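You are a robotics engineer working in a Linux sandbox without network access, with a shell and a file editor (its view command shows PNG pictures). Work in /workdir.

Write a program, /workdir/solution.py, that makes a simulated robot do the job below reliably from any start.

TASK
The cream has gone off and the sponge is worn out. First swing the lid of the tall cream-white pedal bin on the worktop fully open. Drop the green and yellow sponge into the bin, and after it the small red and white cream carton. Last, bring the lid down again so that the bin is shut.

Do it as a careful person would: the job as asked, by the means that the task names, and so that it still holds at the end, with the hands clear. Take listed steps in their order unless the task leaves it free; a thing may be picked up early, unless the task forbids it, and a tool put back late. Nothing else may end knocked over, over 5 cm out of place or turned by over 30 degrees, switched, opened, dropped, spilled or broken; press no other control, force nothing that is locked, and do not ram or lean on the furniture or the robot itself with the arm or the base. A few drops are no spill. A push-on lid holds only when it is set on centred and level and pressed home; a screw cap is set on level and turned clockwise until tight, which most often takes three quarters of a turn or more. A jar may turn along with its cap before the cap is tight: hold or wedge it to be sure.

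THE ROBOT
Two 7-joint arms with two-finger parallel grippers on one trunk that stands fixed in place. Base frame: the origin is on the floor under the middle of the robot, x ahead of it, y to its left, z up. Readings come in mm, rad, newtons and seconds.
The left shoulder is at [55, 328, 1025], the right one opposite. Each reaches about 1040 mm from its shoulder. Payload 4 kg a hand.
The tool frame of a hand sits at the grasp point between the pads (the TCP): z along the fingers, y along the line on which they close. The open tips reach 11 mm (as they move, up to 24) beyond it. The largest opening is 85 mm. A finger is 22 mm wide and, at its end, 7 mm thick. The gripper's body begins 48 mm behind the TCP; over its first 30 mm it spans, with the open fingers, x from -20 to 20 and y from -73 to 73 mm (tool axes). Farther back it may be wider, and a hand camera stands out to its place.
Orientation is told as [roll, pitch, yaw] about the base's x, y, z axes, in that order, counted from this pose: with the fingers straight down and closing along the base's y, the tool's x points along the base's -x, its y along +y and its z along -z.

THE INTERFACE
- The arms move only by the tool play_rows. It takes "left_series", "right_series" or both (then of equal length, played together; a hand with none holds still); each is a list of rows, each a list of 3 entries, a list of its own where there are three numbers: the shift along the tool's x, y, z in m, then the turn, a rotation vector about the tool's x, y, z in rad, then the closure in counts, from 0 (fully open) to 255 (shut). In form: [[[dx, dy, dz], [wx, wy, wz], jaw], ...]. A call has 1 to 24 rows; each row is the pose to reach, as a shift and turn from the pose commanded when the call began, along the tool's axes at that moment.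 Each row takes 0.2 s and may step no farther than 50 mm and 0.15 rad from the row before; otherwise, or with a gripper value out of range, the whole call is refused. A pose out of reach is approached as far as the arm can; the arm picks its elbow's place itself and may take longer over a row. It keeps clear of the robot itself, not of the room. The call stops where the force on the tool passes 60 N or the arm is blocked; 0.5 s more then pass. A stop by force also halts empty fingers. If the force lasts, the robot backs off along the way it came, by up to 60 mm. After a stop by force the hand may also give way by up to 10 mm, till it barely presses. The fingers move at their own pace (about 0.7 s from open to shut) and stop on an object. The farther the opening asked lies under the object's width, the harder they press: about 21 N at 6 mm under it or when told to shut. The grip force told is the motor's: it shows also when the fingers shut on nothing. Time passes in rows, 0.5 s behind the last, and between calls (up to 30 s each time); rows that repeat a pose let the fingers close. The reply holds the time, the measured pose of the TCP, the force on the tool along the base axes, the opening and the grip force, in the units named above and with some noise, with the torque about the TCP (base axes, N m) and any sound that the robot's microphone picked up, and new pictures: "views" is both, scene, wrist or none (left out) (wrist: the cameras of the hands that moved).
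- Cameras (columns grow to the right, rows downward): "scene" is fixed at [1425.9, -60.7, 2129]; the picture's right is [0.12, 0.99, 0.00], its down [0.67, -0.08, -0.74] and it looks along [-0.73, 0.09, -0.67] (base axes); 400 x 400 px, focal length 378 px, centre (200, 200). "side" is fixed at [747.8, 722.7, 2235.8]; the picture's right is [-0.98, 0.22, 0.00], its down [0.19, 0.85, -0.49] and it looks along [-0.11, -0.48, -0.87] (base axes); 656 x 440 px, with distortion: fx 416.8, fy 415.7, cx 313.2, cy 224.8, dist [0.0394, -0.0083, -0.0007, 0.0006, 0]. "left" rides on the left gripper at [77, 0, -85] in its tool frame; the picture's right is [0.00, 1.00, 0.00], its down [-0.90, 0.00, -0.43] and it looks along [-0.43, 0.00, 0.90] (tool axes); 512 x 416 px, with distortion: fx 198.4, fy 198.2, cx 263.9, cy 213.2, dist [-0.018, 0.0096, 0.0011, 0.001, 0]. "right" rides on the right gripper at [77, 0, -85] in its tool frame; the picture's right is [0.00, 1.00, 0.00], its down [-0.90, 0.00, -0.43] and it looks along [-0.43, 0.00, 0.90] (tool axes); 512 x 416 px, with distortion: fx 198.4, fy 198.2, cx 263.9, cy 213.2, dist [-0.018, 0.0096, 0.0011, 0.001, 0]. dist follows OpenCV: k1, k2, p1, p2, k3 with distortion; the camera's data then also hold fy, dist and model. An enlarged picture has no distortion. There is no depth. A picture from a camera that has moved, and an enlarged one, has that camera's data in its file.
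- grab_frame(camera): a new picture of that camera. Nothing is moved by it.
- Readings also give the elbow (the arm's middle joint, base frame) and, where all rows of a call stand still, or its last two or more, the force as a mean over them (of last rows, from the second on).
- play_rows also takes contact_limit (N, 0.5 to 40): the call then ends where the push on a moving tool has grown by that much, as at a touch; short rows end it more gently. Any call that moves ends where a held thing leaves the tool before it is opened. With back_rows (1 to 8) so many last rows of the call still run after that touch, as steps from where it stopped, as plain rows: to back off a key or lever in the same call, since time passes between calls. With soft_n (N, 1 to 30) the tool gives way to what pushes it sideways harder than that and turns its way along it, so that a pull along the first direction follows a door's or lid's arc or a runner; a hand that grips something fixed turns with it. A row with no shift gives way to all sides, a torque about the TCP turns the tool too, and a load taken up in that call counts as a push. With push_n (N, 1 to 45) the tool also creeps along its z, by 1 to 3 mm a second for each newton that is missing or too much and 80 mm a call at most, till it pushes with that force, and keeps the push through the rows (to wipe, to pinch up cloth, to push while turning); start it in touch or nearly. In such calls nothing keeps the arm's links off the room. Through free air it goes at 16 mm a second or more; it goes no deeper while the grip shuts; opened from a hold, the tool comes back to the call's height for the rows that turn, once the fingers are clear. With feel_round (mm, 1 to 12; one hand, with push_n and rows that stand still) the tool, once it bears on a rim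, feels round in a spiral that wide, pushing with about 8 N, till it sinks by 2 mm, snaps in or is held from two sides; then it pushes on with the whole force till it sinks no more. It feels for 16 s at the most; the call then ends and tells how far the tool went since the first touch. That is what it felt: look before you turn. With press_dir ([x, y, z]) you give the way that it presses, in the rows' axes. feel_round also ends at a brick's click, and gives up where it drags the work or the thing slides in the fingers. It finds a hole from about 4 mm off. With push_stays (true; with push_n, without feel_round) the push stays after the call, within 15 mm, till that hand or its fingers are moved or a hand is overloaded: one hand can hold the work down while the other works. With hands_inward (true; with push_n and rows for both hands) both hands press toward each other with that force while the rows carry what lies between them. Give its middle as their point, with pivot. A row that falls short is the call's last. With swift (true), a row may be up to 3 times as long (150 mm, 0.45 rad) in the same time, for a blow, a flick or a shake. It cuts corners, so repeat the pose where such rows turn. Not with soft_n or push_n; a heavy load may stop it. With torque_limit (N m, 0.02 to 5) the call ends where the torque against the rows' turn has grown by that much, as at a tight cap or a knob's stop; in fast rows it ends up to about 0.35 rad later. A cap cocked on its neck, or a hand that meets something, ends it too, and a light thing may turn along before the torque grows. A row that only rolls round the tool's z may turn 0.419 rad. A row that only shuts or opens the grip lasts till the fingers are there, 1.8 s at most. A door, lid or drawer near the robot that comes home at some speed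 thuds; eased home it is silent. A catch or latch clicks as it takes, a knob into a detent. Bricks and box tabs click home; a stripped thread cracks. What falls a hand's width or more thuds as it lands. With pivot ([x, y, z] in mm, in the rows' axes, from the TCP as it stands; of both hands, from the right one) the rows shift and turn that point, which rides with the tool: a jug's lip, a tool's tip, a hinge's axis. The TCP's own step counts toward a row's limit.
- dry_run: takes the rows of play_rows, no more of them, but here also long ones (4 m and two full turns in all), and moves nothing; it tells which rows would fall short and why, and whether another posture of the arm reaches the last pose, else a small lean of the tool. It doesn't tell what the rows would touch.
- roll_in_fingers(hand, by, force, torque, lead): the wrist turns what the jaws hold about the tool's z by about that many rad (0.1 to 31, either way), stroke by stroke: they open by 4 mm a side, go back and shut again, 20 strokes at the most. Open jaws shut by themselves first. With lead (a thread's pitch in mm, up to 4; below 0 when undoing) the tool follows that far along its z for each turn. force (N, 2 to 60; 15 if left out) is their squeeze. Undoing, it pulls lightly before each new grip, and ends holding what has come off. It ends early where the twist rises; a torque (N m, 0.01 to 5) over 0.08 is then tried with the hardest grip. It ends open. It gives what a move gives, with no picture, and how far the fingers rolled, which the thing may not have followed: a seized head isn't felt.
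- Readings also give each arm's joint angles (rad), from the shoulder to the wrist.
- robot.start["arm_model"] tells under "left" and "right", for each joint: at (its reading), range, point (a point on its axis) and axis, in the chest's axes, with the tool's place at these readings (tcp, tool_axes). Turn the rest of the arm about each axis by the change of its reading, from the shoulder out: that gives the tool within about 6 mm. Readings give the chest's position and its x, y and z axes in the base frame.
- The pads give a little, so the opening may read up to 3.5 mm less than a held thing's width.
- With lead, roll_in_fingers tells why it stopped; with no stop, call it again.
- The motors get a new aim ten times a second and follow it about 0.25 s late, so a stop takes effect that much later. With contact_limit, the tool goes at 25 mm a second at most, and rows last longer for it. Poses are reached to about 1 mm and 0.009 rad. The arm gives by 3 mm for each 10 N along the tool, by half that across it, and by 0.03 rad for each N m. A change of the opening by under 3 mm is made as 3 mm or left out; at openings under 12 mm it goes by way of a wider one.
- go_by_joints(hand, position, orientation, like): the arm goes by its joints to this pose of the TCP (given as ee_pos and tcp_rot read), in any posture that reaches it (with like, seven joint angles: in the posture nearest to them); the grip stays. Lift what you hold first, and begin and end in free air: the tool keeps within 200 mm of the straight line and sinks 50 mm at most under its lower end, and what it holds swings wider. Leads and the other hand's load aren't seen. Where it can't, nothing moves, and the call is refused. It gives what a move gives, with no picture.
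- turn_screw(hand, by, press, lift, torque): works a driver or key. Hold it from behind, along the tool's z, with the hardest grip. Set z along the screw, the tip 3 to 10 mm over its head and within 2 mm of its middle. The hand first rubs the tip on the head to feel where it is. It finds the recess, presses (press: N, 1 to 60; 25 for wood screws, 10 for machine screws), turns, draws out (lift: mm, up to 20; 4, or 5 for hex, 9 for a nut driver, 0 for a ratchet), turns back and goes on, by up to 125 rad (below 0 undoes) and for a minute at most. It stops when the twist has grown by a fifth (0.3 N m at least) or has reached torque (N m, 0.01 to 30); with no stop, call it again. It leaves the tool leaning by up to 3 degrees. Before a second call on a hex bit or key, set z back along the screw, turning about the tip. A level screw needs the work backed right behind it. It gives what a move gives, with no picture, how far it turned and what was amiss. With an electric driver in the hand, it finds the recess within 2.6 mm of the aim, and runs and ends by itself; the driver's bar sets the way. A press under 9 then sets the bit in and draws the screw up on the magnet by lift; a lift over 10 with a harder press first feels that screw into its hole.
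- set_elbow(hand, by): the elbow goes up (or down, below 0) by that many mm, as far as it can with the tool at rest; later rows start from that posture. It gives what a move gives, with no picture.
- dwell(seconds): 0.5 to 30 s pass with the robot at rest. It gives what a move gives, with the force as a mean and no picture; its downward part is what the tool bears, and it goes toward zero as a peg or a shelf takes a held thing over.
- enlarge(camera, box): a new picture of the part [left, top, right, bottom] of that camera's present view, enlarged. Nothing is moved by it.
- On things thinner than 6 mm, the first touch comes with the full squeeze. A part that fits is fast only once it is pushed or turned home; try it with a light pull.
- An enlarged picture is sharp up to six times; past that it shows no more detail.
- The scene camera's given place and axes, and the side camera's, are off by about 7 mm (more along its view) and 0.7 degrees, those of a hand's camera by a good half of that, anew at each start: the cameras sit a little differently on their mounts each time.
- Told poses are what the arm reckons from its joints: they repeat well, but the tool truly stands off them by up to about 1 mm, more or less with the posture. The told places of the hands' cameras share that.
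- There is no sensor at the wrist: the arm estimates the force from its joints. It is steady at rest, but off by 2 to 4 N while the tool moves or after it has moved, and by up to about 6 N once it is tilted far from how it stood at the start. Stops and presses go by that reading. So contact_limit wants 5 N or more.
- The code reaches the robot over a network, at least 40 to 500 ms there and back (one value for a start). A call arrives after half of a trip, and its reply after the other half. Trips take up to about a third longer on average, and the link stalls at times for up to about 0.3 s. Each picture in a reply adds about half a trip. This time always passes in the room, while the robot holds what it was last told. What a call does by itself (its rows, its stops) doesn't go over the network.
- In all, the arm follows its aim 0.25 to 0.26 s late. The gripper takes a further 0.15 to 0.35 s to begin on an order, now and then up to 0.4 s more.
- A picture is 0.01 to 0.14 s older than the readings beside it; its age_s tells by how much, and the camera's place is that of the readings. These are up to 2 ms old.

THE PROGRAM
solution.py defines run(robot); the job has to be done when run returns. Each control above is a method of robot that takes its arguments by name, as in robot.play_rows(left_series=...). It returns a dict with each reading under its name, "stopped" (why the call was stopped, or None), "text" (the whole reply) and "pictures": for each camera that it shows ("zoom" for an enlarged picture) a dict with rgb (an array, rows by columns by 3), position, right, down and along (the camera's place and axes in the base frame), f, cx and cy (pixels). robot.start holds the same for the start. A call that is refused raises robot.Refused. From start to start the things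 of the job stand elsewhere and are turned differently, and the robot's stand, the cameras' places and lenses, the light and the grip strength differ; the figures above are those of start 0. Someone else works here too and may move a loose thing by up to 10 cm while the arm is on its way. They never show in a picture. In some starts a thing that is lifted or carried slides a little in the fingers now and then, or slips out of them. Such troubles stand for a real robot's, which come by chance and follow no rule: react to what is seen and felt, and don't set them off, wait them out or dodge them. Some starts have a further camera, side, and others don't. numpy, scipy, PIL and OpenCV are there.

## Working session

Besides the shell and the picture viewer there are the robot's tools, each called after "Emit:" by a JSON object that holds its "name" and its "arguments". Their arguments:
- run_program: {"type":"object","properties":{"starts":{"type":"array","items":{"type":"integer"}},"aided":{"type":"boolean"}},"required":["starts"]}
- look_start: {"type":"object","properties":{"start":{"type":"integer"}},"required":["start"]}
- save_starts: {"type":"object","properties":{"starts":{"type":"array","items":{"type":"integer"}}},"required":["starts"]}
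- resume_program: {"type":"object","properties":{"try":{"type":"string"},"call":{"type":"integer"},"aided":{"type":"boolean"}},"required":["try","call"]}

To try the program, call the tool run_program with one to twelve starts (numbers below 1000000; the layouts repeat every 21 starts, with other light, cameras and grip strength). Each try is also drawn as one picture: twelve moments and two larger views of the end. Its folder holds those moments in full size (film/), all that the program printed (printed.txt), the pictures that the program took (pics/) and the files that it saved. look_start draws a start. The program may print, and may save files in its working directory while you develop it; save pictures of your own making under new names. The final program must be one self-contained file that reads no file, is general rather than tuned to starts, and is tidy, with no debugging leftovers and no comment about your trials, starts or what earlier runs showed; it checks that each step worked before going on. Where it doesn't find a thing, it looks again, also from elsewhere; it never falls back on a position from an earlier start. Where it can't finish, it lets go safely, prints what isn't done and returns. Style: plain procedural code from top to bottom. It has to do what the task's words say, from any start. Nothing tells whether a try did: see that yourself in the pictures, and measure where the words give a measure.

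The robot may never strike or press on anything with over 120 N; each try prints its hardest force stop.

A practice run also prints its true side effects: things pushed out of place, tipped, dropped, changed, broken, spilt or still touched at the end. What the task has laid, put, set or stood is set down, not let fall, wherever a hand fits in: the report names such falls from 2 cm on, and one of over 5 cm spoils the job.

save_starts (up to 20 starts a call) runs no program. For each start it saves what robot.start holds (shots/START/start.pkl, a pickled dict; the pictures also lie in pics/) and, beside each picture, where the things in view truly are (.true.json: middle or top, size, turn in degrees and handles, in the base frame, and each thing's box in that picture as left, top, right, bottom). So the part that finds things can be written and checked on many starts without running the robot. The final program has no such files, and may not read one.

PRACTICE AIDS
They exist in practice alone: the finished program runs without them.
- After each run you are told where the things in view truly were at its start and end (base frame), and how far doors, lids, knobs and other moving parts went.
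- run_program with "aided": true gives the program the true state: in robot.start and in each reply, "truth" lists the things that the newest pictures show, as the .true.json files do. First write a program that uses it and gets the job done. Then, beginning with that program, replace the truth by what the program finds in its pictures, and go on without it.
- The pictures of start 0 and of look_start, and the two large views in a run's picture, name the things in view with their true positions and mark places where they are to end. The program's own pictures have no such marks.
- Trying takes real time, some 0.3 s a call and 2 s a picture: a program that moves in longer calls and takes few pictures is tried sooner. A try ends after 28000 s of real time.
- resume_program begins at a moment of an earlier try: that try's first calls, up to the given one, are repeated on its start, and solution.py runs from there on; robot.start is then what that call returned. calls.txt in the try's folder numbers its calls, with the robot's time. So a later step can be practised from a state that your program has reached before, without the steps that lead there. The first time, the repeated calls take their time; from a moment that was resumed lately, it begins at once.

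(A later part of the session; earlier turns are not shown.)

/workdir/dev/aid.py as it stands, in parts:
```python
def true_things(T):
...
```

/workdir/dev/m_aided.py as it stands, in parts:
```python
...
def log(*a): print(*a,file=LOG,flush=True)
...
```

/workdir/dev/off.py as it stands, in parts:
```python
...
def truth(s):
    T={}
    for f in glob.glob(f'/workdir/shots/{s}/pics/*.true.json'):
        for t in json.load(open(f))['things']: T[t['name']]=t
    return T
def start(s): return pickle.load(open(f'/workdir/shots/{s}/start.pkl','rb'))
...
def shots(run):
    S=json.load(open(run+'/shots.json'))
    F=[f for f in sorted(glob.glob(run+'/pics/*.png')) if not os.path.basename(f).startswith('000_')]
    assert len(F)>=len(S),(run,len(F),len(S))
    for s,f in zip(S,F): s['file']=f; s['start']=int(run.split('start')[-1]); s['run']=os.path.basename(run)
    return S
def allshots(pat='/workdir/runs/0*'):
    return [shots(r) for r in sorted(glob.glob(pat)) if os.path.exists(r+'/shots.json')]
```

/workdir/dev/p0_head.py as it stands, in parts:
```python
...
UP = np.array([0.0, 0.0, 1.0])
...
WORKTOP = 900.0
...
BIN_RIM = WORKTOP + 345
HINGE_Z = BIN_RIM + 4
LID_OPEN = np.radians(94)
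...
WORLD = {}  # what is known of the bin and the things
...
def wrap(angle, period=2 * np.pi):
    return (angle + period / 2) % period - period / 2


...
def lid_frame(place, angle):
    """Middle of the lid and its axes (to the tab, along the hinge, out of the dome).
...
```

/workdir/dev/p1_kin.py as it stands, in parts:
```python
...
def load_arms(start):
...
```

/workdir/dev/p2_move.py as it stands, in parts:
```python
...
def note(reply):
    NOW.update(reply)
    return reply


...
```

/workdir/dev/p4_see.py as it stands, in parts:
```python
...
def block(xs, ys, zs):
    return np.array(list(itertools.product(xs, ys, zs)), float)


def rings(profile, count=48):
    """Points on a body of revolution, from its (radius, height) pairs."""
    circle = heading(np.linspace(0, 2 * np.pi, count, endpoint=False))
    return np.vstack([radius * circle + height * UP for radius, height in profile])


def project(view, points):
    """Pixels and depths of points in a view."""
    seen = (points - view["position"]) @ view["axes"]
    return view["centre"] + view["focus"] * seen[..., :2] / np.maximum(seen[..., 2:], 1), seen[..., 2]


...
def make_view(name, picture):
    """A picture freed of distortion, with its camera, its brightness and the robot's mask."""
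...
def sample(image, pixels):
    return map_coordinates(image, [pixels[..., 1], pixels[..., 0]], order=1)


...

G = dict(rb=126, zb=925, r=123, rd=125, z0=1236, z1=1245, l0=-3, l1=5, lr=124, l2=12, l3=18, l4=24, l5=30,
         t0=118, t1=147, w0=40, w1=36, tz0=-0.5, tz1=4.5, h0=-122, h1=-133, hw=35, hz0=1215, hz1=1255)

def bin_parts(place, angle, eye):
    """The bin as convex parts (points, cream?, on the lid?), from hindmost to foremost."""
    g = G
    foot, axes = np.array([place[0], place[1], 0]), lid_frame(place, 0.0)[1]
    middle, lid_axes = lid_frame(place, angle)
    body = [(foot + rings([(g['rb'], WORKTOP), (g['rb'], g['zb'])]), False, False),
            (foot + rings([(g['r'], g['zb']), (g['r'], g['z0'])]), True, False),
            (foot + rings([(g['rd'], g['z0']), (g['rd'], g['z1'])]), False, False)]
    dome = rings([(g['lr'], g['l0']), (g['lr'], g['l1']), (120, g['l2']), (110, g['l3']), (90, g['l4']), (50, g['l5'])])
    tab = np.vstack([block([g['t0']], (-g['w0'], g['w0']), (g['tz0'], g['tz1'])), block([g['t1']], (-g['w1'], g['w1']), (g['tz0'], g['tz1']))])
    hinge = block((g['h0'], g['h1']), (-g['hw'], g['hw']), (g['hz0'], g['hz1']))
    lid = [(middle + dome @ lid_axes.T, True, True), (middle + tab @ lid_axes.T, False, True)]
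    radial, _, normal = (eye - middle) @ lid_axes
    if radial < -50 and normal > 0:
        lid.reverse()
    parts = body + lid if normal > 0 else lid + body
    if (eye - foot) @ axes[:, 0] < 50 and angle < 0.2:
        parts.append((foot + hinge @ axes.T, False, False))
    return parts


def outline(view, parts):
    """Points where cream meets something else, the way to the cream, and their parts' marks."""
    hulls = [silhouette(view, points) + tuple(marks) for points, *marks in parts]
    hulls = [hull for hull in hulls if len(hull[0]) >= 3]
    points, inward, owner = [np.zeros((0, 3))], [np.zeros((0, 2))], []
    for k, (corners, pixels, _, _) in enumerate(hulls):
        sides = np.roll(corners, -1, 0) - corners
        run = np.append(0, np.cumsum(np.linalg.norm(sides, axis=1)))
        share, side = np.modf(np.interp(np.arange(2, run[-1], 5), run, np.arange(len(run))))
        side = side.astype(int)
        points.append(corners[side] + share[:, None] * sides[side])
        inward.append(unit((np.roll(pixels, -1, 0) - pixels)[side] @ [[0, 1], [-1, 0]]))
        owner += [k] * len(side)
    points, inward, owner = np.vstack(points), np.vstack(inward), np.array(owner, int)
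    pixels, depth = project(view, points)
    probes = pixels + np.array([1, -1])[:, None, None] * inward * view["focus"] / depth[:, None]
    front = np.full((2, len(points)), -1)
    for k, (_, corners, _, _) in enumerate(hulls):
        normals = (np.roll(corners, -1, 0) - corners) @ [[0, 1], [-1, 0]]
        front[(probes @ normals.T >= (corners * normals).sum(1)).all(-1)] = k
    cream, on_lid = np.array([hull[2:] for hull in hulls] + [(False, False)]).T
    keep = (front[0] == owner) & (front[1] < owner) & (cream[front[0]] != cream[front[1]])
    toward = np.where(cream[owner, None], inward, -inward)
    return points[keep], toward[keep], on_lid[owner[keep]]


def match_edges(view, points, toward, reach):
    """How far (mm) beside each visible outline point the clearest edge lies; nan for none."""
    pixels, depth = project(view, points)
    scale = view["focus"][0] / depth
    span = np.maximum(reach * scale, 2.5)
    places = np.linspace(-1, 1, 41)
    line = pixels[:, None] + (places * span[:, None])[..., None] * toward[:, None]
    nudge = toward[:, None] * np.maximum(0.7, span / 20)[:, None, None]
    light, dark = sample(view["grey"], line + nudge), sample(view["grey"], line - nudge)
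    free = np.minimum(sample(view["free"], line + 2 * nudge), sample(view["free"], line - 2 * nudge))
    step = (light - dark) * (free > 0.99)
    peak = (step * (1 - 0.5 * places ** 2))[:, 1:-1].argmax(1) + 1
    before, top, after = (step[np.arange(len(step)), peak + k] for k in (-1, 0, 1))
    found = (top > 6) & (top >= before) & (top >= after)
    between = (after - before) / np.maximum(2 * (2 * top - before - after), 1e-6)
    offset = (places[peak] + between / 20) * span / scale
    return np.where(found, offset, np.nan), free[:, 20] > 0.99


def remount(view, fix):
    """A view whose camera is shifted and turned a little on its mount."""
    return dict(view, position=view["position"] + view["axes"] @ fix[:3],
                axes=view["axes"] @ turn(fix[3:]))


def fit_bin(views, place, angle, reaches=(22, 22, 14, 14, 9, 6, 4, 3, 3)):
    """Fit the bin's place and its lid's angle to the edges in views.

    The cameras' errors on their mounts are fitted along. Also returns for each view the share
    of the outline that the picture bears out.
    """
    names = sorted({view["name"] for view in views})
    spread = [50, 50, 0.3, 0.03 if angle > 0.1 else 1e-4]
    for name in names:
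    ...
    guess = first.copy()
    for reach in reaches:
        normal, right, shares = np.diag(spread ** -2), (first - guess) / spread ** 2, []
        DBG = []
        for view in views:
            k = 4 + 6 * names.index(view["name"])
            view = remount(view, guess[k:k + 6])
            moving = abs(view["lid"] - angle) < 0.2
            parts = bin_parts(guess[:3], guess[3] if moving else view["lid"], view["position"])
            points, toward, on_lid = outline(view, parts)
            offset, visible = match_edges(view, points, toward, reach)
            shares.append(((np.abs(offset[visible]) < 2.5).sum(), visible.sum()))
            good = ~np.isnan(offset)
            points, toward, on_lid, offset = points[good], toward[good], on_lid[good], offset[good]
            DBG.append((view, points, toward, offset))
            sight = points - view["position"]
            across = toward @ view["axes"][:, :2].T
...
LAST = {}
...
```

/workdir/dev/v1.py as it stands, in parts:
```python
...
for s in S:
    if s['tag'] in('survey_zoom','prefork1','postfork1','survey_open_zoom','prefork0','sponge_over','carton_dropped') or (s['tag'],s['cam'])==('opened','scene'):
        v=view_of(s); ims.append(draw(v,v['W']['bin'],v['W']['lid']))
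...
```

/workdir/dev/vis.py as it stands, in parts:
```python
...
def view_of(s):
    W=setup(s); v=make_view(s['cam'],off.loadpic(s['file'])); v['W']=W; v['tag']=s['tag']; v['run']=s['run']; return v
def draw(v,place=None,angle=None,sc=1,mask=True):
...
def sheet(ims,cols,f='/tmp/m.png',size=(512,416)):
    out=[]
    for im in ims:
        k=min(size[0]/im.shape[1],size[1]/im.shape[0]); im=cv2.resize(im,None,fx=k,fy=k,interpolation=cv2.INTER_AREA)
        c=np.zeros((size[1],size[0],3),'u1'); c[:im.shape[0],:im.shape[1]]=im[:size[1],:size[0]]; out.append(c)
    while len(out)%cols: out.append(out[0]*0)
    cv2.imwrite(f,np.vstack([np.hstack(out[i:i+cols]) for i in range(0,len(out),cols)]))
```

View /tmp/m.png

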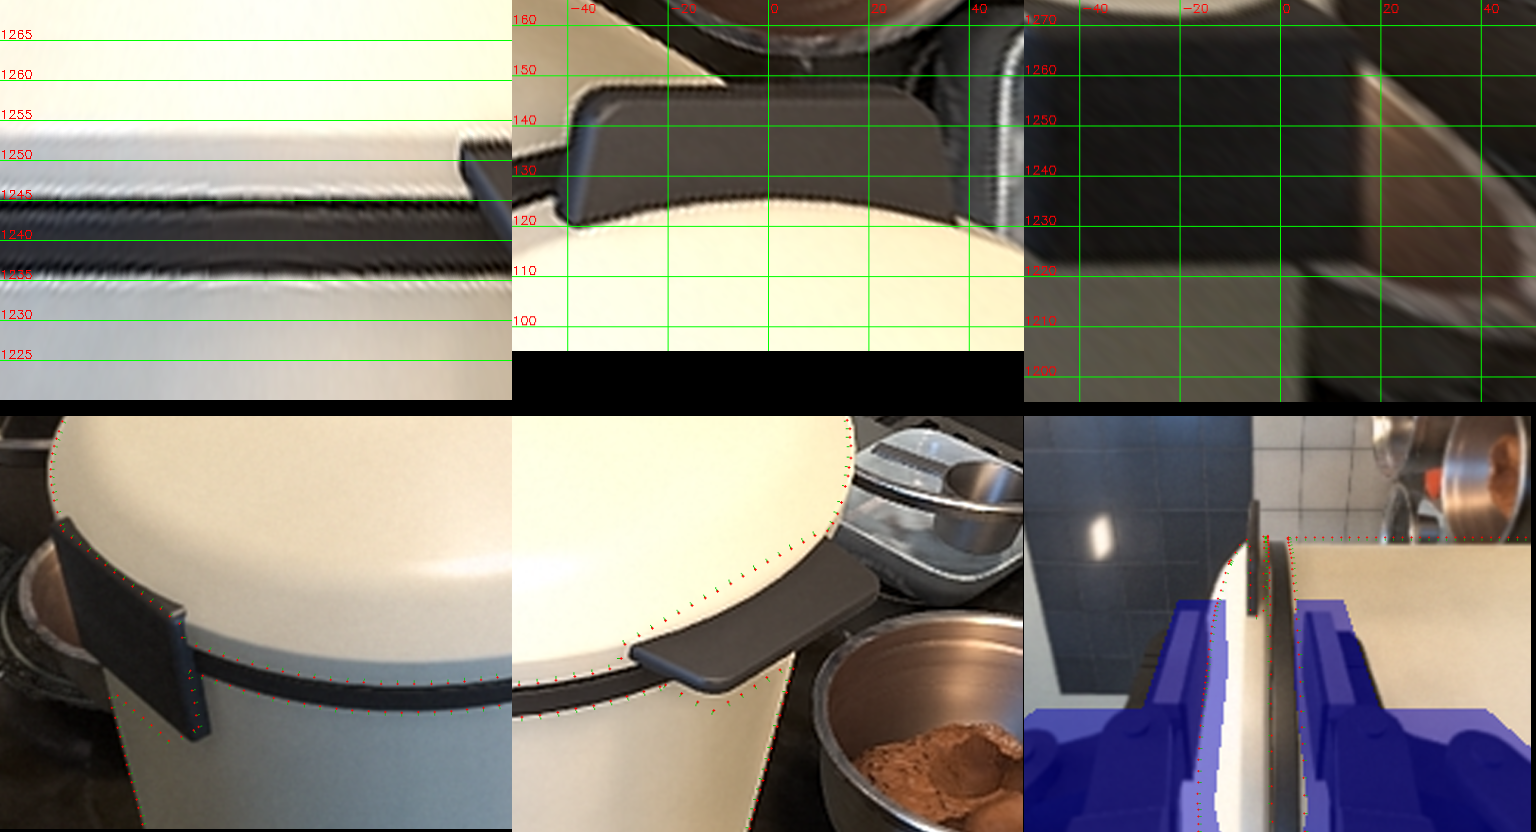

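```bash
cd /workdir/dev; python3 - <<'E'
s=open('p4_see.py').read()
a=s.index("    tab = np.vstack([block([g['t0']]"); b=s.index("    radial, _, normal")
s=s[:a]+'''    hinge = block((g['h0'], g['h1']), (-g['hw'], g['hw']), (g['hz0'], g['hz1']))
    lid = [(middle + dome @ lid_axes.T, True, True)]
    root = [block([np.sqrt(g['t0'] ** 2 - y ** 2)], [y], (g['tz0'], g['tz1'])) for y in np.linspace(-g['w0'], g['w0'], 4)]
    tip = [block([g['t1']], [y], (g['tz0'], g['tz1'])) for y in np.linspace(-g['w1'], g['w1'], 4)]
    for k in range(3):
        lid.append((middle + np.vstack(root[k:k + 2] + tip[k:k + 2]) @ lid_axes.T, False, True))
'''+s[b:]
s=s.replace("t0=118, t1=147, w0=40, w1=36","t0=124.5, t1=146, w0=38, w1=35").replace("h0=-122, h1=-133, hw=35, hz0=1215, hz1=1255","h0=-128, h1=-138, hw=35, hz0=1215, hz1=1255")
open('p4_see.py','w').write(s)
E
cat > v4.py <<'E'
exec(open('vis.py').read())
A=off.allshots('/workdir/runs/00[678]*')
sets=[]
for S in A:
    V=[view_of(s) for s in S if s['tag'] in('survey_zoom','survey','prefork1')]
    if V: sets.append(V)
def prep():
    out=[]
    for V in sets:
        W=V[0]['W']; pl,an,sh=fit_bin(V,W['bin'],0.0,(9,6,4,3,3)); e=pl-W['bin']; pl[2]=W['bin'][2]
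        out+=[(remount(v,LAST['fix'][v['name']]),pl) for v in V if v['tag']!='prefork1']
        E.append([*e[:2],np.degrees(e[2])])
    return out
def score(U,sig):
    t=0
    for v,pl in U:
        P,N,_=outline(v,bin_parts(pl,0.0,v['position'])); o,vis=match_edges(v,P,N,3*sig)
        t+=(np.exp(-0.5*(np.nan_to_num(o[vis],nan=99)/sig)**2)-0.55).sum()
    return t
for rnd,(st,sig) in enumerate(((3,2.),(1.5,1.2),(.7,.8),(.4,.7))):
    E=[]; U=prep(); print('err rms',np.sqrt(np.mean(np.square(E),0)),np.mean(E,0))
    U=[u for u in U if u[0]['tag']=='survey_zoom' ]+[u for u in U if u[0]['tag']=='survey'][::3]
    best=score(U,sig)
    for k in (['h0','h1','hw','hz0','hz1','t0','t1','w0','w1','tz0','tz1'] if rnd<1 else list(G)):
        if k=='z1': continue
        for sg in (1,-1):
            for i in range(4):
                G[k]+=sg*st; sc=score(U,sig)
                if sc>best+1: best=sc
                else: G[k]-=sg*st; break
    print(round(best),{k:round(v,1) for k,v in G.items()},flush=True)
E
export OMP_NUM_THREADS=1 OPENBLAS_NUM_THREADS=1; time python3 v4.py
```

```text
err rms [2.32 1.71 0.7 ] [-0.95 -0.48 -0.03]
3353 {'rb': 126, 'zb': 925, 'r': 123, 'rd': 125, 'z0': 1236, 'z1': 1245, 'l0': -3, 'l1': 5, 'lr': 124, 'l2': 12, 'l3': 18, 'l4': 24, 'l5': 30, 't0': 124.5, 't1': 143, 'w0': 38, 'w1': 35, 'tz0': -0.5, 'tz1': 4.5, 'h0': -119, 'h1': -129, 'hw': 38, 'hz0': 1215, 'hz1': 1255}
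err rms [2.28 1.63 0.6 ] [-0.93 -0.55  0.01]
2168 {'rb': 126.0, 'zb': 919.0, 'r': 123.0, 'rd': 123.5, 'z0': 1236.0, 'z1': 1245, 'l0': -4.5, 'l1': 6.5, 'lr': 124.0, 'l2': 9.0, 'l3': 18.0, 'l4': 27.0, 'l5': 30.0, 't0': 124.5, 't1': 143.0, 'w0': 38.0, 'w1': 33.5, 'tz0': -0.5, 'tz1': 4.5, 'h0': -119.0, 'h1': -127.5, 'hw': 39.5, 'hz0': 1215.0, 'hz1': 1255.0}
err rms [2.3 1.6 0.4] [-1.1  -0.55 -0.  ]
1158 {'rb': 126.0, 'zb': 919.0, 'r': 123.0, 'rd': 124.2, 'z0': 1236.0, 'z1': 1245, 'l0': -3.8, 'l1': 6.5, 'lr': 124.0, 'l2': 9.0, 'l3': 18.0, 'l4': 27.0, 'l5': 30.0, 't0': 125.2, 't1': 143.7, 'w0': 38.7, 'w1': 32.8, 'tz0': -0.5, 'tz1': 4.5, 'h0': -119.0, 'h1': -127.5, 'hw': 38.8, 'hz0': 1215.0, 'hz1': 1255.0}
err rms [2.24 1.62 0.42] [-1.   -0.5   0.02]
1413 {'rb': 126.0, 'zb': 919.4, 'r': 122.6, 'rd': 124.2, 'z0': 1236.0, 'z1': 1245, 'l0': -3.8, 'l1': 6.1, 'lr': 124.4, 'l2': 9.0, 'l3': 18.4, 'l4': 26.6, 'l5': 30.0, 't0': 125.2, 't1': 144.1, 'w0': 38.7, 'w1': 32.8, 'tz0': -0.5, 'tz1': 4.5, 'h0': -118.6, 'h1': -127.5, 'hw': 38.8, 'hz0': 1214.6, 'hz1': 1255.4}
real	1m3.898s
user	1m3.371s
sys	0m0.780s
```

```bash
cd /workdir/dev; python3 - <<'E'
s=open('p4_see.py').read()
a=s.index("G = dict("); b=s.index("def outline(")
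s=s[:a]+'''DOME = rings([(124.5, -4), (124.5, 6), (110, 18.5), (90, 26.5), (50, 30)])
DRUMS = [rings([(126, WORKTOP), (126, WORKTOP + 19)]),
         rings([(123, WORKTOP + 19), (123, BIN_RIM - 9)]),
         rings([(124.5, BIN_RIM - 9), (124.5, BIN_RIM)])]  # dark foot, body, dark band
HINGE = block((-127.5, -119), (-39, 39), (BIN_RIM - 30, BIN_RIM + 10))
TAB_EDGES = [block([np.sqrt(125 ** 2 - y ** 2), 144], [y], (-0.5, 4.5)) for y in (-37, -12, 12, 37)]


def bin_parts(place, angle, eye):
    """The bin as convex parts (points, cream?, on the lid?), from hindmost to foremost."""
    foot, axes = np.array([place[0], place[1], 0]), lid_frame(place, 0.0)[1]
    middle, lid_axes = lid_frame(place, angle)
    body = [(foot + drum, k == 1, False) for k, drum in enumerate(DRUMS)]
    lid = [(middle + DOME @ lid_axes.T, True, True)]
    lid += [(middle + np.vstack(TAB_EDGES[k:k + 2]) @ lid_axes.T, False, True) for k in range(3)]
    radial, _, normal = (eye - middle) @ lid_axes
    if radial < -50 and normal > 0:
        lid.reverse()
    parts = body + lid if normal > 0 else lid + body
    if (eye - foot) @ axes[:, 0] < 50 and angle < 0.2:
        parts.append((foot + HINGE @ axes.T, False, False))
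    return parts


'''+s[b:]
s=s.replace('''def match_edges(''','''def contrast(view, parts, gap, shifts=np.zeros((1, 3))):
    """How much of an outline is lighter on its cream side, for each shift of the parts."""
    points, toward, _ = outline(view, parts)
    pixels, depth = project(view, points + shifts[:, None])
    across = toward * (gap * view["focus"][0] / np.maximum(depth, 50))[..., None]
    total = np.zeros(len(shifts))
    for far in (0.6, 1.3):
        light, dark = (pixels + side * far * across for side in (1, -1))
        ratio = (sample(view["grey"], light) + 15) / (sample(view["grey"], dark) + 15)
        seen = sample(view["free"], light) * sample(view["free"], dark) * (depth > 50)
        total += (np.tanh(np.log(ratio) / 0.35) * seen).sum(1)
    return total / 2


def bin_candidates(views):
    """Likely places (x, y) of the shut bin in reach, the best first."""
    whole = np.vstack([DRUMS[1], DOME + HINGE_Z * UP])
    shifts = block(range(-52, 53, 15), range(-52, 53, 15), [0])
    places, scores = [], []
    for anchor in block(range(180, 1000, 120), range(-840, 841, 120), [0]):
        places.append(anchor + shifts)
        scores.append(sum(contrast(view, [(whole + anchor, True, False)], 18, shifts)
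                          for view in views))
    places, scores = np.vstack(places)[:, :2], np.concatenate(scores)
    best = []
    for _ in range(3):
        best.append(places[scores.argmax()]); LAST.setdefault('sc',[]).append(scores.max())
        scores[np.linalg.norm(places - best[-1], axis=1) < 130] = -np.inf
    return best


def match_edges(''')
open('p4_see.py','w').write(s)
E
cat > v5.py <<'E'
exec(open('vis.py').read())
res={}
for n in range(40):
    st=off.start(n); load_arms(st); note(st); WORLD.update(bin=None,lid=0.)
    W=true_things(off.truth(n%21))
    V={k:make_view(k,p) for k,p in st['pictures'].items()}
    for nm,ks in (('all',list(V)),('noside',['scene','left','right']),('scene',['scene']),('wrists',['left','right'])):
        LAST.clear(); t=time.time(); c=bin_candidates([V[k] for k in ks]); t=time.time()-t
        e=[np.linalg.norm(x-W['bin'][:2]) for x in c]
        res.setdefault(nm,[]).append('%d:%d(%d/%d)'%(n,e[0],LAST['sc'][0],LAST['sc'][1]))
for k in res: print(k,' '.join(res[k]))
print(t)
E
export OMP_NUM_THREADS=1 OPENBLAS_NUM_THREADS=1; time python3 v5.py
```

```text
all 0:4(524/164) 1:12(491/157) 2:8(534/235) 3:7(342/147) 4:5(512/138) 5:17(441/158) 6:23(456/161) 7:6(521/204) 8:8(466/186) 9:29(521/190) 10:3(541/190) 11:9(600/152) 12:2(478/160) 13:2(500/137) 14:8(558/123) 15:6(568/116) 16:20(335/143) 17:8(580/135) 18:7(582/225) 19:5(611/221) 20:1(549/253) 21:4(465/176) 22:16(470/167) 23:10(530/186) 24:7(497/138) 25:5(569/167) 26:2(553/182) 27:23(534/206) 28:6(599/155) 29:8(505/150) 30:5(425/161) 31:3(569/173) 32:9(578/183) 33:14(564/135) 34:2(542/182) 35:22(479/157) 36:18(628/149) 37:24(397/154) 38:8(515/163) 39:7(493/230)
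noside 0:11(273/127) 1:12(304/149) 2:21(302/142) 3:23(172/96) 4:5(349/108) 5:23(276/109) 6:23(303/118) 7:6(308/104) 8:17(311/101) 9:29(297/137) 10:18(291/149) 11:9(339/130) 12:13(308/129) 13:32(347/159) 14:8(279/134) 15:6(282/137) 16:18(237/95) 17:8(392/98) 18:7(293/102) 19:19(363/129) 20:1(270/158) 21:31(237/108) 22:16(233/109) 23:10(333/141) 24:7(240/128) 25:5(329/144) 26:22(320/100) 27:23(296/118) 28:6(327/105) 29:8(257/117) 30:38(177/94) 31:3(347/119) 32:10(315/105) 33:14(360/126) 34:17(276/117) 35:22(197/108) 36:18(353/123) 37:24(274/108) 38:8(309/115) 39:18(302/121)
scene 0:11(273/123) 1:29(249/120) 2:24(258/133) 3:26(101/97) 4:5(255/118) 5:17(193/90) 6:33(236/92) 7:6(260/108) 8:17(268/123) 9:29(265/101) 10:18(248/117) 11:23(240/119) 12:28(222/129) 13:17(273/116) 14:22(195/131) 15:21(189/138) 16:31(191/101) 17:8(284/96) 18:8(271/114) 19:19(279/135) 20:1(177/158) 21:31(239/111) 22:29(197/104) 23:10(234/123) 24:39(161/130) 25:5(237/118) 26:22(255/102) 27:23(200/106) 28:21(272/100) 29:8(204/112) 30:38(150/95) 31:3(277/106) 32:23(215/118) 33:14(274/117) 34:17(209/105) 35:22(141/110) 36:18(266/136) 37:24(226/109) 38:8(215/102) 39:18(282/106)
wrists 0:448(54/37) 1:27(65/53) 2:10(100/65) 3:7(89/63) 4:17(94/49) 5:2(92/57) 6:9(94/59) 7:27(55/51) 8:296(54/52) 9:439(72/50) 10:3(67/60) 11:9(102/61) 12:13(88/52) 13:32(75/58) 14:8(84/53) 15:6(96/61) 16:18(61/54) 17:8(107/57) 18:418(57/41) 19:11(94/47) 20:1(93/44) 21:445(54/33) 22:27(70/51) 23:24(99/64) 24:7(97/67) 25:5(91/62) 26:2(92/54) 27:9(96/56) 28:6(57/52) 29:296(59/52) 30:424(67/48) 31:30(74/68) 32:10(103/58) 33:13(87/52) 34:17(82/54) 35:8(84/53) 36:6(106/60) 37:379(61/56) 38:8(106/57) 39:418(60/51)
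1.1344366073608398
real	4m9.157s
user	4m7.318s
sys	0m0.686s
```

```bash
cd /workdir/dev; cat > v6.py <<'E'
exec(open('vis.py').read())
A=off.allshots('/workdir/runs/00[678]*')
rng=np.random.default_rng(1)
whole=np.vstack([DRUMS[1], DOME + HINGE_Z * UP])
for S in A:
    V=[view_of(s) for s in S if s['tag'] in('survey_zoom','survey')]
    W=V[0]['W']; out=[]
    for sub in (V,V[:2],V[2:]):
        pl=np.append(W['bin'][:2]+rng.uniform(-45,45,2),0.); t=time.time()
        sh=block(range(-70,71,7),range(-70,71,7),[0])
        pl+=sh[sum(contrast(v,[(whole+pl*[1,1,0],True,False)],10,sh) for v in sub).argmax()]
        e0=np.linalg.norm(pl[:2]-W['bin'][:2])
        pl,_,_=fit_bin(sub,pl,0.0)
        U=[remount(v,LAST['fix'][v['name']]) for v in sub]
        ys=np.radians(np.arange(0,360,3))
        sc=np.array([sum(contrast(v,bin_parts([*pl[:2],y],0.0,v['position']),3)[0] for v in U) for y in ys])
        pl[2]=ys[sc.argmax()]; second=sc[np.abs(wrap(ys-pl[2]))>.4].max()
        pl,_,shr=fit_bin(sub,pl,0.0,(6,4,3,3))
        out.append('e0 %2.0f e %.1f yaw %5.1f top %3.0f 2nd %3.0f sh %.2f'%(e0,np.linalg.norm(pl[:2]-W['bin'][:2]),np.degrees(wrap(pl[2]-W['bin'][2])),sc.max()-np.median(sc),second-np.median(sc),(shr[:,0]/shr[:,1]).min()))
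    print(V[0]['run'],' | '.join(out))
E
export OMP_NUM_THREADS=1 OPENBLAS_NUM_THREADS=1; time python3 v6.py
```

```text
006_start0 e0  2 e 1.9 yaw  -0.6 top 144 2nd  71 sh 0.61 | e0  3 e 2.7 yaw  -1.0 top 104 2nd  65 sh 0.64 | e0  8 e 2.2 yaw   0.4 top  48 2nd  41 sh 0.77
006_start1 e0  8 e 6.4 yaw   0.6 top  98 2nd  46 sh 0.62 | e0 15 e 4.1 yaw   8.0 top  40 2nd  36 sh 0.74 | e0 10 e 8.3 yaw   0.5 top  62 2nd  34 sh 0.69
006_start2 e0  2 e 2.9 yaw  -1.0 top 130 2nd  76 sh 0.67 | e0  6 e 4.0 yaw  -0.7 top  53 2nd  33 sh 0.75 | e0  3 e 1.9 yaw  -0.4 top  82 2nd  53 sh 0.68
006_start3 e0  7 e 1.9 yaw   0.7 top  99 2nd  39 sh 0.47 | e0 12 e 5.4 yaw   0.6 top  72 2nd  51 sh 0.76 | e0 15 e 2.2 yaw  21.7 top  37 2nd  35 sh 0.64
007_start12 e0  7 e 2.3 yaw  -0.6 top 123 2nd  57 sh 0.66 | e0  4 e 4.5 yaw  -0.8 top  86 2nd  44 sh 0.70 | e0  9 e 0.9 yaw 142.7 top  46 2nd  45 sh 0.67
007_start3 e0  8 e 1.6 yaw   1.5 top 107 2nd  44 sh 0.48 | e0  6 e 3.8 yaw   0.7 top  61 2nd  39 sh 0.73 | e0 10 e 2.3 yaw   1.0 top  57 2nd  41 sh 0.78
007_start4 e0  3 e 0.5 yaw  -0.4 top 146 2nd  69 sh 0.26 | e0 15 e 2.8 yaw  -0.9 top  90 2nd  56 sh 0.25 | e0  4 e 3.0 yaw   1.0 top  64 2nd  42 sh 0.79
007_start6 e0  1 e 2.8 yaw  -0.6 top 130 2nd  68 sh 0.69 | e0 11 e 4.2 yaw  -0.5 top  54 2nd  32 sh 0.73 | e0  5 e 5.4 yaw  -0.5 top  82 2nd  52 sh 0.67
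007_start8 e0  7 e 2.5 yaw  -0.1 top  94 2nd  40 sh 0.69 | e0 10 e 5.5 yaw  -0.1 top  41 2nd  36 sh 0.73 | e0  1 e 1.1 yaw  -0.9 top  58 2nd  41 sh 0.74
007_start9 e0 10 e 3.1 yaw   0.1 top  92 2nd  53 sh 0.74 | e0  4 e 4.3 yaw   0.3 top  56 2nd  36 sh 0.72 | e0 16 e 7.2 yaw  -6.8 top  43 2nd  39 sh 0.74
008_start25 e0  8 e 1.3 yaw  -0.2 top 151 2nd  69 sh 0.30 | e0 15 e 2.0 yaw  -0.2 top  94 2nd  59 sh 0.69 | e0 12 e 2.2 yaw   1.1 top  65 2nd  44 sh 0.28
008_start28 e0  3 e 1.1 yaw  -1.4 top 120 2nd  60 sh 0.67 | e0 10 e 2.0 yaw   0.1 top  48 2nd  41 sh 0.78 | e0 13 e 4.3 yaw  -5.5 top  74 2nd  36 sh 0.66
008_start31 e0  1 e 3.0 yaw   0.5 top 130 2nd  71 sh 0.56 | e0 11 e 4.5 yaw  -0.2 top  55 2nd  36 sh 0.75 | e0 13 e 1.4 yaw   0.7 top  81 2nd  47 sh 0.32
008_start32 e0  8 e 0.6 yaw  -0.2 top 150 2nd  77 sh 0.59 | e0  8 e 3.8 yaw  -0.1 top  84 2nd  56 sh 0.68 | e0 10 e 4.9 yaw  -0.3 top  72 2nd  49 sh 0.75
008_start35 e0  3 e 2.8 yaw   0.3 top 147 2nd  70 sh 0.76 | e0  5 e 4.1 yaw   0.1 top  82 2nd  54 sh 0.84 | e0  5 e 1.7 yaw   0.9 top  72 2nd  49 sh 0.76
008_start38 e0  3 e 2.8 yaw   0.0 top 156 2nd  94 sh 0.80 | e0  5 e 2.4 yaw   1.4 top  70 2nd  53 sh 0.79 | e0  7 e 4.2 yaw  -0.7 top  90 2nd  47 sh 0.81
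real	0m57.087s
user	0m56.272s
sys	0m0.664s
```

```bash
cd /workdir/dev; python3 - <<'E'
s=open('p4_see.py').read()
s=s.replace('''def bin_parts(place, angle, eye):
    """The bin as convex parts (points, cream?, on the lid?), from hindmost to foremost."""''','''def bin_parts(place, angle, eye, plain=False):
    """The bin as convex parts (points, cream?, on the lid?), from hindmost to foremost.

    plain: without the tab and the hinge, for a bin whose front is not known.
    """''')
s=s.replace('''    lid += [(middle + np.vstack(TAB''','''    if plain:
        return body + lid
    lid += [(middle + np.vstack(TAB''')
s=s.replace("def fit_bin(views, place, angle, reaches=(22, 22, 14, 14, 9, 6, 4, 3, 3)):","def fit_bin(views, place, angle, reaches=(22, 22, 14, 14, 9, 9, 6, 4, 3, 3), plain=False):")
s=s.replace('''else view["lid"], view["position"])''','''else view["lid"], view["position"], plain)''')
open('p4_see.py','w').write(s)
E
cat > v6.py <<'E'
exec(open('vis.py').read())
A=off.allshots('/workdir/runs/00[678]*')
rng=np.random.default_rng(1)
whole=np.vstack([DRUMS[1], DOME + HINGE_Z * UP])
ims=[]
for S in A:
    V=[view_of(s) for s in S if s['tag'] in('survey_zoom','survey')]
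    W=V[0]['W']; out=[]
    for sub in (V,V[:2],V[2:]):
        pl=np.append(W['bin'][:2]+rng.uniform(-45,45,2),0.); t=time.time()
        sh=block(range(-70,71,7),range(-70,71,7),[0])
        pl+=sh[sum(contrast(v,[(whole+pl*[1,1,0],True,False)],10,sh) for v in sub).argmax()]
        e0=np.linalg.norm(pl[:2]-W['bin'][:2])
        pl,_,_=fit_bin(sub,pl,0.0,plain=True)
        U=[remount(v,LAST['fix'][v['name']]) for v in sub]
        ys=np.radians(np.arange(0,360,3))
        sc=np.array([sum(contrast(v,bin_parts([*pl[:2],y],0.0,v['position']),3)[0] for v in U) for y in ys])
        sc-=sum(contrast(v,bin_parts(pl,0.0,v['position'],True),3)[0] for v in U)
        pl[2]=ys[sc.argmax()]; second=sc[np.abs(wrap(ys-pl[2]))>.4].max()
        pl,_,shr=fit_bin(sub,pl,0.0,(9,9,6,4,3,3))
        out.append('e0 %2.0f e %.1f yaw %5.1f top %3.0f 2nd %3.0f sh %.2f'%(e0,np.linalg.norm(pl[:2]-W['bin'][:2]),np.degrees(wrap(pl[2]-W['bin'][2])),sc.max(),second,(shr[:,0]/shr[:,1]).min()))
        if (shr[:,0]/shr[:,1]).min()<.5:
            v=sub[(shr[:,0]/shr[:,1]).argmin()//2*2+1]; ims.append(draw(remount(v,LAST['fix'][v['name']]),pl,0.))
    print(V[0]['run'],' | '.join(out))
if ims: sheet(ims[:6],3)
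E
export OMP_NUM_THREADS=1 OPENBLAS_NUM_THREADS=1; time python3 v6.py
```

```text
006_start0 e0  2 e 1.9 yaw  -0.8 top  81 2nd   8 sh 0.63 | e0  3 e 2.6 yaw  -0.9 top  75 2nd  36 sh 0.61 | e0  8 e 2.4 yaw   0.2 top   7 2nd  -1 sh 0.78
006_start1 e0  8 e 6.3 yaw   0.3 top  26 2nd -25 sh 0.67 | e0 15 e 4.1 yaw   0.8 top   5 2nd   0 sh 0.76 | e0 10 e 8.4 yaw  -0.1 top  26 2nd  -2 sh 0.68
006_start2 e0  2 e 2.8 yaw  -0.5 top  64 2nd  10 sh 0.70 | e0  6 e 4.1 yaw  -1.7 top  20 2nd   0 sh 0.75 | e0  3 e 2.0 yaw  -0.3 top  44 2nd  14 sh 0.68
006_start3 e0  7 e 2.1 yaw   0.4 top  37 2nd -23 sh 0.69 | e0 12 e 5.5 yaw   0.7 top  36 2nd  15 sh 0.75 | e0 15 e 3.1 yaw  27.6 top   4 2nd   2 sh 0.64
007_start12 e0  7 e 2.3 yaw  -0.6 top  49 2nd -16 sh 0.67 | e0  4 e 4.5 yaw  -1.2 top  54 2nd  12 sh 0.68 | e0  9 e 0.9 yaw 141.3 top  -2 2nd  -2 sh 0.70
007_start3 e0  8 e 1.3 yaw   0.3 top  44 2nd -18 sh 0.75 | e0  6 e 3.8 yaw   0.4 top  32 2nd   9 sh 0.75 | e0 10 e 2.5 yaw   0.9 top  12 2nd  -3 sh 0.79
007_start4 e0  3 e 1.6 yaw  -0.1 top  80 2nd   2 sh 0.76 | e0 15 e 0.9 yaw  -0.3 top  55 2nd  21 sh 0.74 | e0  4 e 3.0 yaw   0.8 top  26 2nd   3 sh 0.80
007_start6 e0  1 e 2.8 yaw  -0.5 top  68 2nd   7 sh 0.71 | e0 11 e 4.2 yaw  -0.4 top  25 2nd   2 sh 0.78 | e0  5 e 5.3 yaw  -0.5 top  44 2nd  15 sh 0.70
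007_start8 e0  7 e 2.5 yaw  -0.3 top  22 2nd -32 sh 0.73 | e0 10 e 5.5 yaw  -0.1 top   3 2nd  -1 sh 0.70 | e0  1 e 1.2 yaw  -0.9 top  24 2nd   6 sh 0.71
007_start9 e0 10 e 3.1 yaw   0.2 top  20 2nd -19 sh 0.71 | e0  4 e 4.2 yaw   1.3 top  19 2nd  -1 sh 0.79 | e0 16 e 7.1 yaw  -6.7 top   3 2nd  -1 sh 0.73
008_start25 e0  8 e 1.0 yaw  -0.2 top  85 2nd   3 sh 0.70 | e0 15 e 2.1 yaw  -0.2 top  59 2nd  24 sh 0.75 | e0 12 e 2.9 yaw   1.0 top  27 2nd   6 sh 0.79
008_start28 e0  3 e 1.2 yaw   0.8 top  58 2nd  -3 sh 0.71 | e0 10 e 2.0 yaw   0.3 top   5 2nd  -1 sh 0.76 | e0 13 e 4.4 yaw  -5.4 top  45 2nd   7 sh 0.68
008_start31 e0  1 e 3.3 yaw   0.4 top  65 2nd   6 sh 0.76 | e0 11 e 4.5 yaw  -0.2 top  17 2nd  -2 sh 0.75 | e0 13 e 3.8 yaw   0.5 top  48 2nd  14 sh 0.77
008_start32 e0  8 e 0.5 yaw  -0.2 top  75 2nd   2 sh 0.69 | e0  8 e 3.9 yaw  -0.1 top  51 2nd  23 sh 0.70 | e0 10 e 4.8 yaw  -0.4 top  27 2nd   5 sh 0.74
008_start35 e0  3 e 2.7 yaw   0.1 top  79 2nd   1 sh 0.75 | e0  5 e 4.1 yaw   0.1 top  46 2nd  18 sh 0.84 | e0  5 e 1.7 yaw   0.8 top  26 2nd   3 sh 0.77
008_start38 e0  3 e 2.8 yaw  -0.1 top  83 2nd  22 sh 0.80 | e0  5 e 2.4 yaw   1.4 top  30 2nd  13 sh 0.79 | e0  7 e 4.2 yaw  -0.7 top  55 2nd  12 sh 0.81
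real	1m20.239s
user	1m19.430s
sys	0m0.840s
```

```bash
cd /workdir/dev; cat > v7.py <<'E'
exec(open('vis.py').read())
A=off.allshots('/workdir/runs/00[678]*')
def tabpos(pl,an):
    m,ax=lid_frame(pl,an); return m+ax@[135,0,2],ax
def err(pl,an,W):
    p,_=tabpos(pl,an); q,ax=tabpos(W['bin'],W['lid']); return '%5.1f %5.1f %5.1f'%tuple((p-q)@ax)
def shs(s): return ' '.join('%.2f/%d'%(a/max(b,1),b) for a,b in s)
for S in A:
    def get(*tags):
        V=[view_of(s) for s in S if s['tag'] in tags]
        for v in V: v['lid']=LID_OPEN*(v['lid']>1)
        return V
    V=get('survey_zoom','survey'); W=V[0]['W']
    pl,_,_=fit_bin(V,W['bin'],0.0,(9,9,6,4,3,3)); out=[err(pl,0.,W)]
    V+=get('prefork1')[-1:]; pl,_,sh=fit_bin(V,pl,0.0,(9,9,6,4,3,3)); out.append(err(pl,0.,V[-1]['W'])+' '+shs(sh[-1:]))
    if get('postfork1'):
        P=get('postfork1')[-1:]; p2,an,sh=fit_bin(V+P,pl,LID_OPEN,(14,9,9,6,4,3,3)); out.append('%.1f/%.1f '%(np.degrees(an),np.degrees(P[0]['W']['lid']))+shs(sh[-1:]))
    if get('prefork0'):
        O=get('survey_open','survey_open_zoom'); F=get('prefork0')[-1:]
        p2,an,sh=fit_bin(V+O+F,pl,LID_OPEN,(14,9,9,6,4,3,3)); out.append(err(p2,an,F[0]['W'])+' '+shs(sh[-3:]))
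        p2,an,sh=fit_bin(O+F,pl,LID_OPEN,(14,9,9,6,4,3,3)); out.append(err(p2,an,F[0]['W']))
    print(V[0]['run'][2:].replace('start',''),' | '.join(out))
E
export OMP_NUM_THREADS=1 OPENBLAS_NUM_THREADS=1; time python3 v7.py
```

```text
6_0  -1.8  -0.9   0.0 |  -1.6  -2.7   0.0 0.22/163 | 93.9/94.0 0.73/60
6_1   3.0   6.0   0.0 |   1.0   2.5   0.0 0.49/276 | 93.9/94.0 0.71/24 |  -0.1   4.0  -0.8 0.67/333 0.78/251 0.41/27 |  -0.1   2.6  -2.1
6_2  -1.1   1.4   0.0 |  -2.8   0.6   0.0 0.49/136 | 93.9/94.0 0.48/61 |   0.2   2.5   3.4 0.41/368 0.43/348 0.66/93 |   0.3   0.2   5.1
6_3   1.1   2.7   0.0 |  -0.9   0.6   0.0 0.55/212 | 93.7/94.0 0.68/98 |  -2.0 -23.8 -29.0 0.03/370 0.06/327 0.15/79 |  -1.4 -11.6 -19.4
7_12   1.9  -2.6   0.0 |   1.4  -0.9   0.0 0.32/354 | 94.5/94.0 0.68/37 |  -0.1  -1.1   0.9 0.57/394 0.58/271 0.62/37 |   0.2  -0.1   4.5
7_3   0.9   1.5   0.0 |   0.8   0.8   0.0 0.79/152 | 91.6/91.4 0.67/36 |  -0.1   0.0  -0.8 0.87/30 0.87/31 0.73/60 |  -0.3   1.3   2.0
7_4  -1.5  -0.9   0.0 |  -1.8  -1.0   0.0 0.40/177 | 91.5/91.6 0.77/44
7_6  -2.7  -1.3   0.0 |  -2.7  -1.3   0.0 0.50/169 | 93.8/94.0 0.81/57 |   0.1   2.6   1.2 0.50/339 0.46/302 0.87/93 |   0.3   7.7   2.5
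7_8   0.4   1.6   0.0 |  -1.8   4.5   0.0 0.62/249 | 95.4/94.0 0.35/34 |   0.1   4.9   4.6 0.60/366 0.61/363 0.58/50 |  -0.2   5.7   1.6
7_9  -2.4   2.2   0.0 |  -1.5   0.8   0.0 0.70/188 | 94.4/94.0 0.76/45 |   0.1   1.7   4.1 0.71/310 0.75/311 0.77/48 |   0.3   2.6   6.7
8_25   0.5  -1.0   0.0 |   0.8  -1.3   0.0 0.36/173 | 94.0/94.0 0.82/51 |  -0.4   2.2  -1.0 0.59/336 0.66/317 0.53/143 |   0.1  -1.1   3.3
8_28   1.2   2.2   0.0 |  -0.8  -0.7   0.0 0.43/268 | 94.0/94.0 0.85/47 |   0.1   0.5   1.4 0.60/395 0.62/275 0.71/62 |   0.2  -2.5   3.9
8_31  -3.2   0.1   0.0 |  -2.6   1.1   0.0 0.52/166 | 93.7/94.0 0.68/40 |   0.2   3.3   3.4 0.56/367 0.58/342 0.45/60 |  -0.2   1.2   0.7
8_32   0.3  -1.2   0.0 |  -0.8  -1.5   0.0 0.52/159 | 93.8/94.0 0.82/44 |   0.0  -4.1   1.2 0.51/365 0.45/343 0.57/94 |   0.3  -0.5   3.3
8_35  -0.8   2.8   0.0 |  -1.0   2.4   0.0 0.47/189 | 94.2/94.0 0.90/58 |  -0.1  -1.7   0.1 0.74/341 0.74/322 0.55/146 |   0.3  -0.3   5.0
8_38   1.5  -3.3   0.0 |  -0.5  -4.0   0.0 0.63/252 | 93.9/94.0 0.76/85 |   0.1  -7.2   1.3 0.58/371 0.53/343 0.55/98 |   0.0  -0.5   1.3
real	0m18.669s
user	0m18.508s
sys	0m0.464s
```

```bash
cd /workdir/dev; cat >> vis.py <<'E'
def draw2(v,place,angle,sc=1,crop=None):
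    im=v['rgb'][:,:,::-1].copy(); im[v['free']<0.5]=im[v['free']<0.5]//2+np.uint8([90,0,0])
    im=cv2.resize(im,None,fx=sc,fy=sc,interpolation=cv2.INTER_CUBIC)
    P,N,_=outline(v,bin_parts(place,angle,v['position'])); o,vis=match_edges(v,P,N,3); px=project(v,P)[0]
    for a,oo in zip((px[vis]+.5)*sc-.5,o[vis]): cv2.circle(im,tuple(np.round(a).astype(int)),2,(0,200,0) if abs(oo)<2.5 else (0,0,255),-1)
    if crop: im=im[crop[1]*sc:crop[3]*sc,crop[0]*sc:crop[2]*sc].copy()
    cv2.putText(im,v.get('run','')+' '+v.get('tag','')+' '+v['name'],(2,12),0,.45,(255,0,255),1)
    return im
E
cat > v8.py <<'E'
exec(open('vis.py').read())
ims=[]
for r,tag in (('006_start0','prefork1'),('007_start12','prefork1'),('008_start25','prefork1'),('006_start2','survey_open_zoom'),('008_start32','survey_open_zoom'),('008_start31','prefork0')):
    S=off.shots('/workdir/runs/'+r)
    V=[view_of(s) for s in S if s['tag'] in('survey','survey_zoom',tag)]
    pl,an,_=fit_bin(V,V[0]['W']['bin'],V[-1]['lid'],(9,9,6,4,3,3)); v=V[-1]
    ims.append(draw2(remount(v,LAST['fix'][v['name']]),pl,an,2,(136,130,392,338) if 'fork' in tag else None))
sheet(ims,3)
E
python3 v8.py
```

```text
(no output)
```

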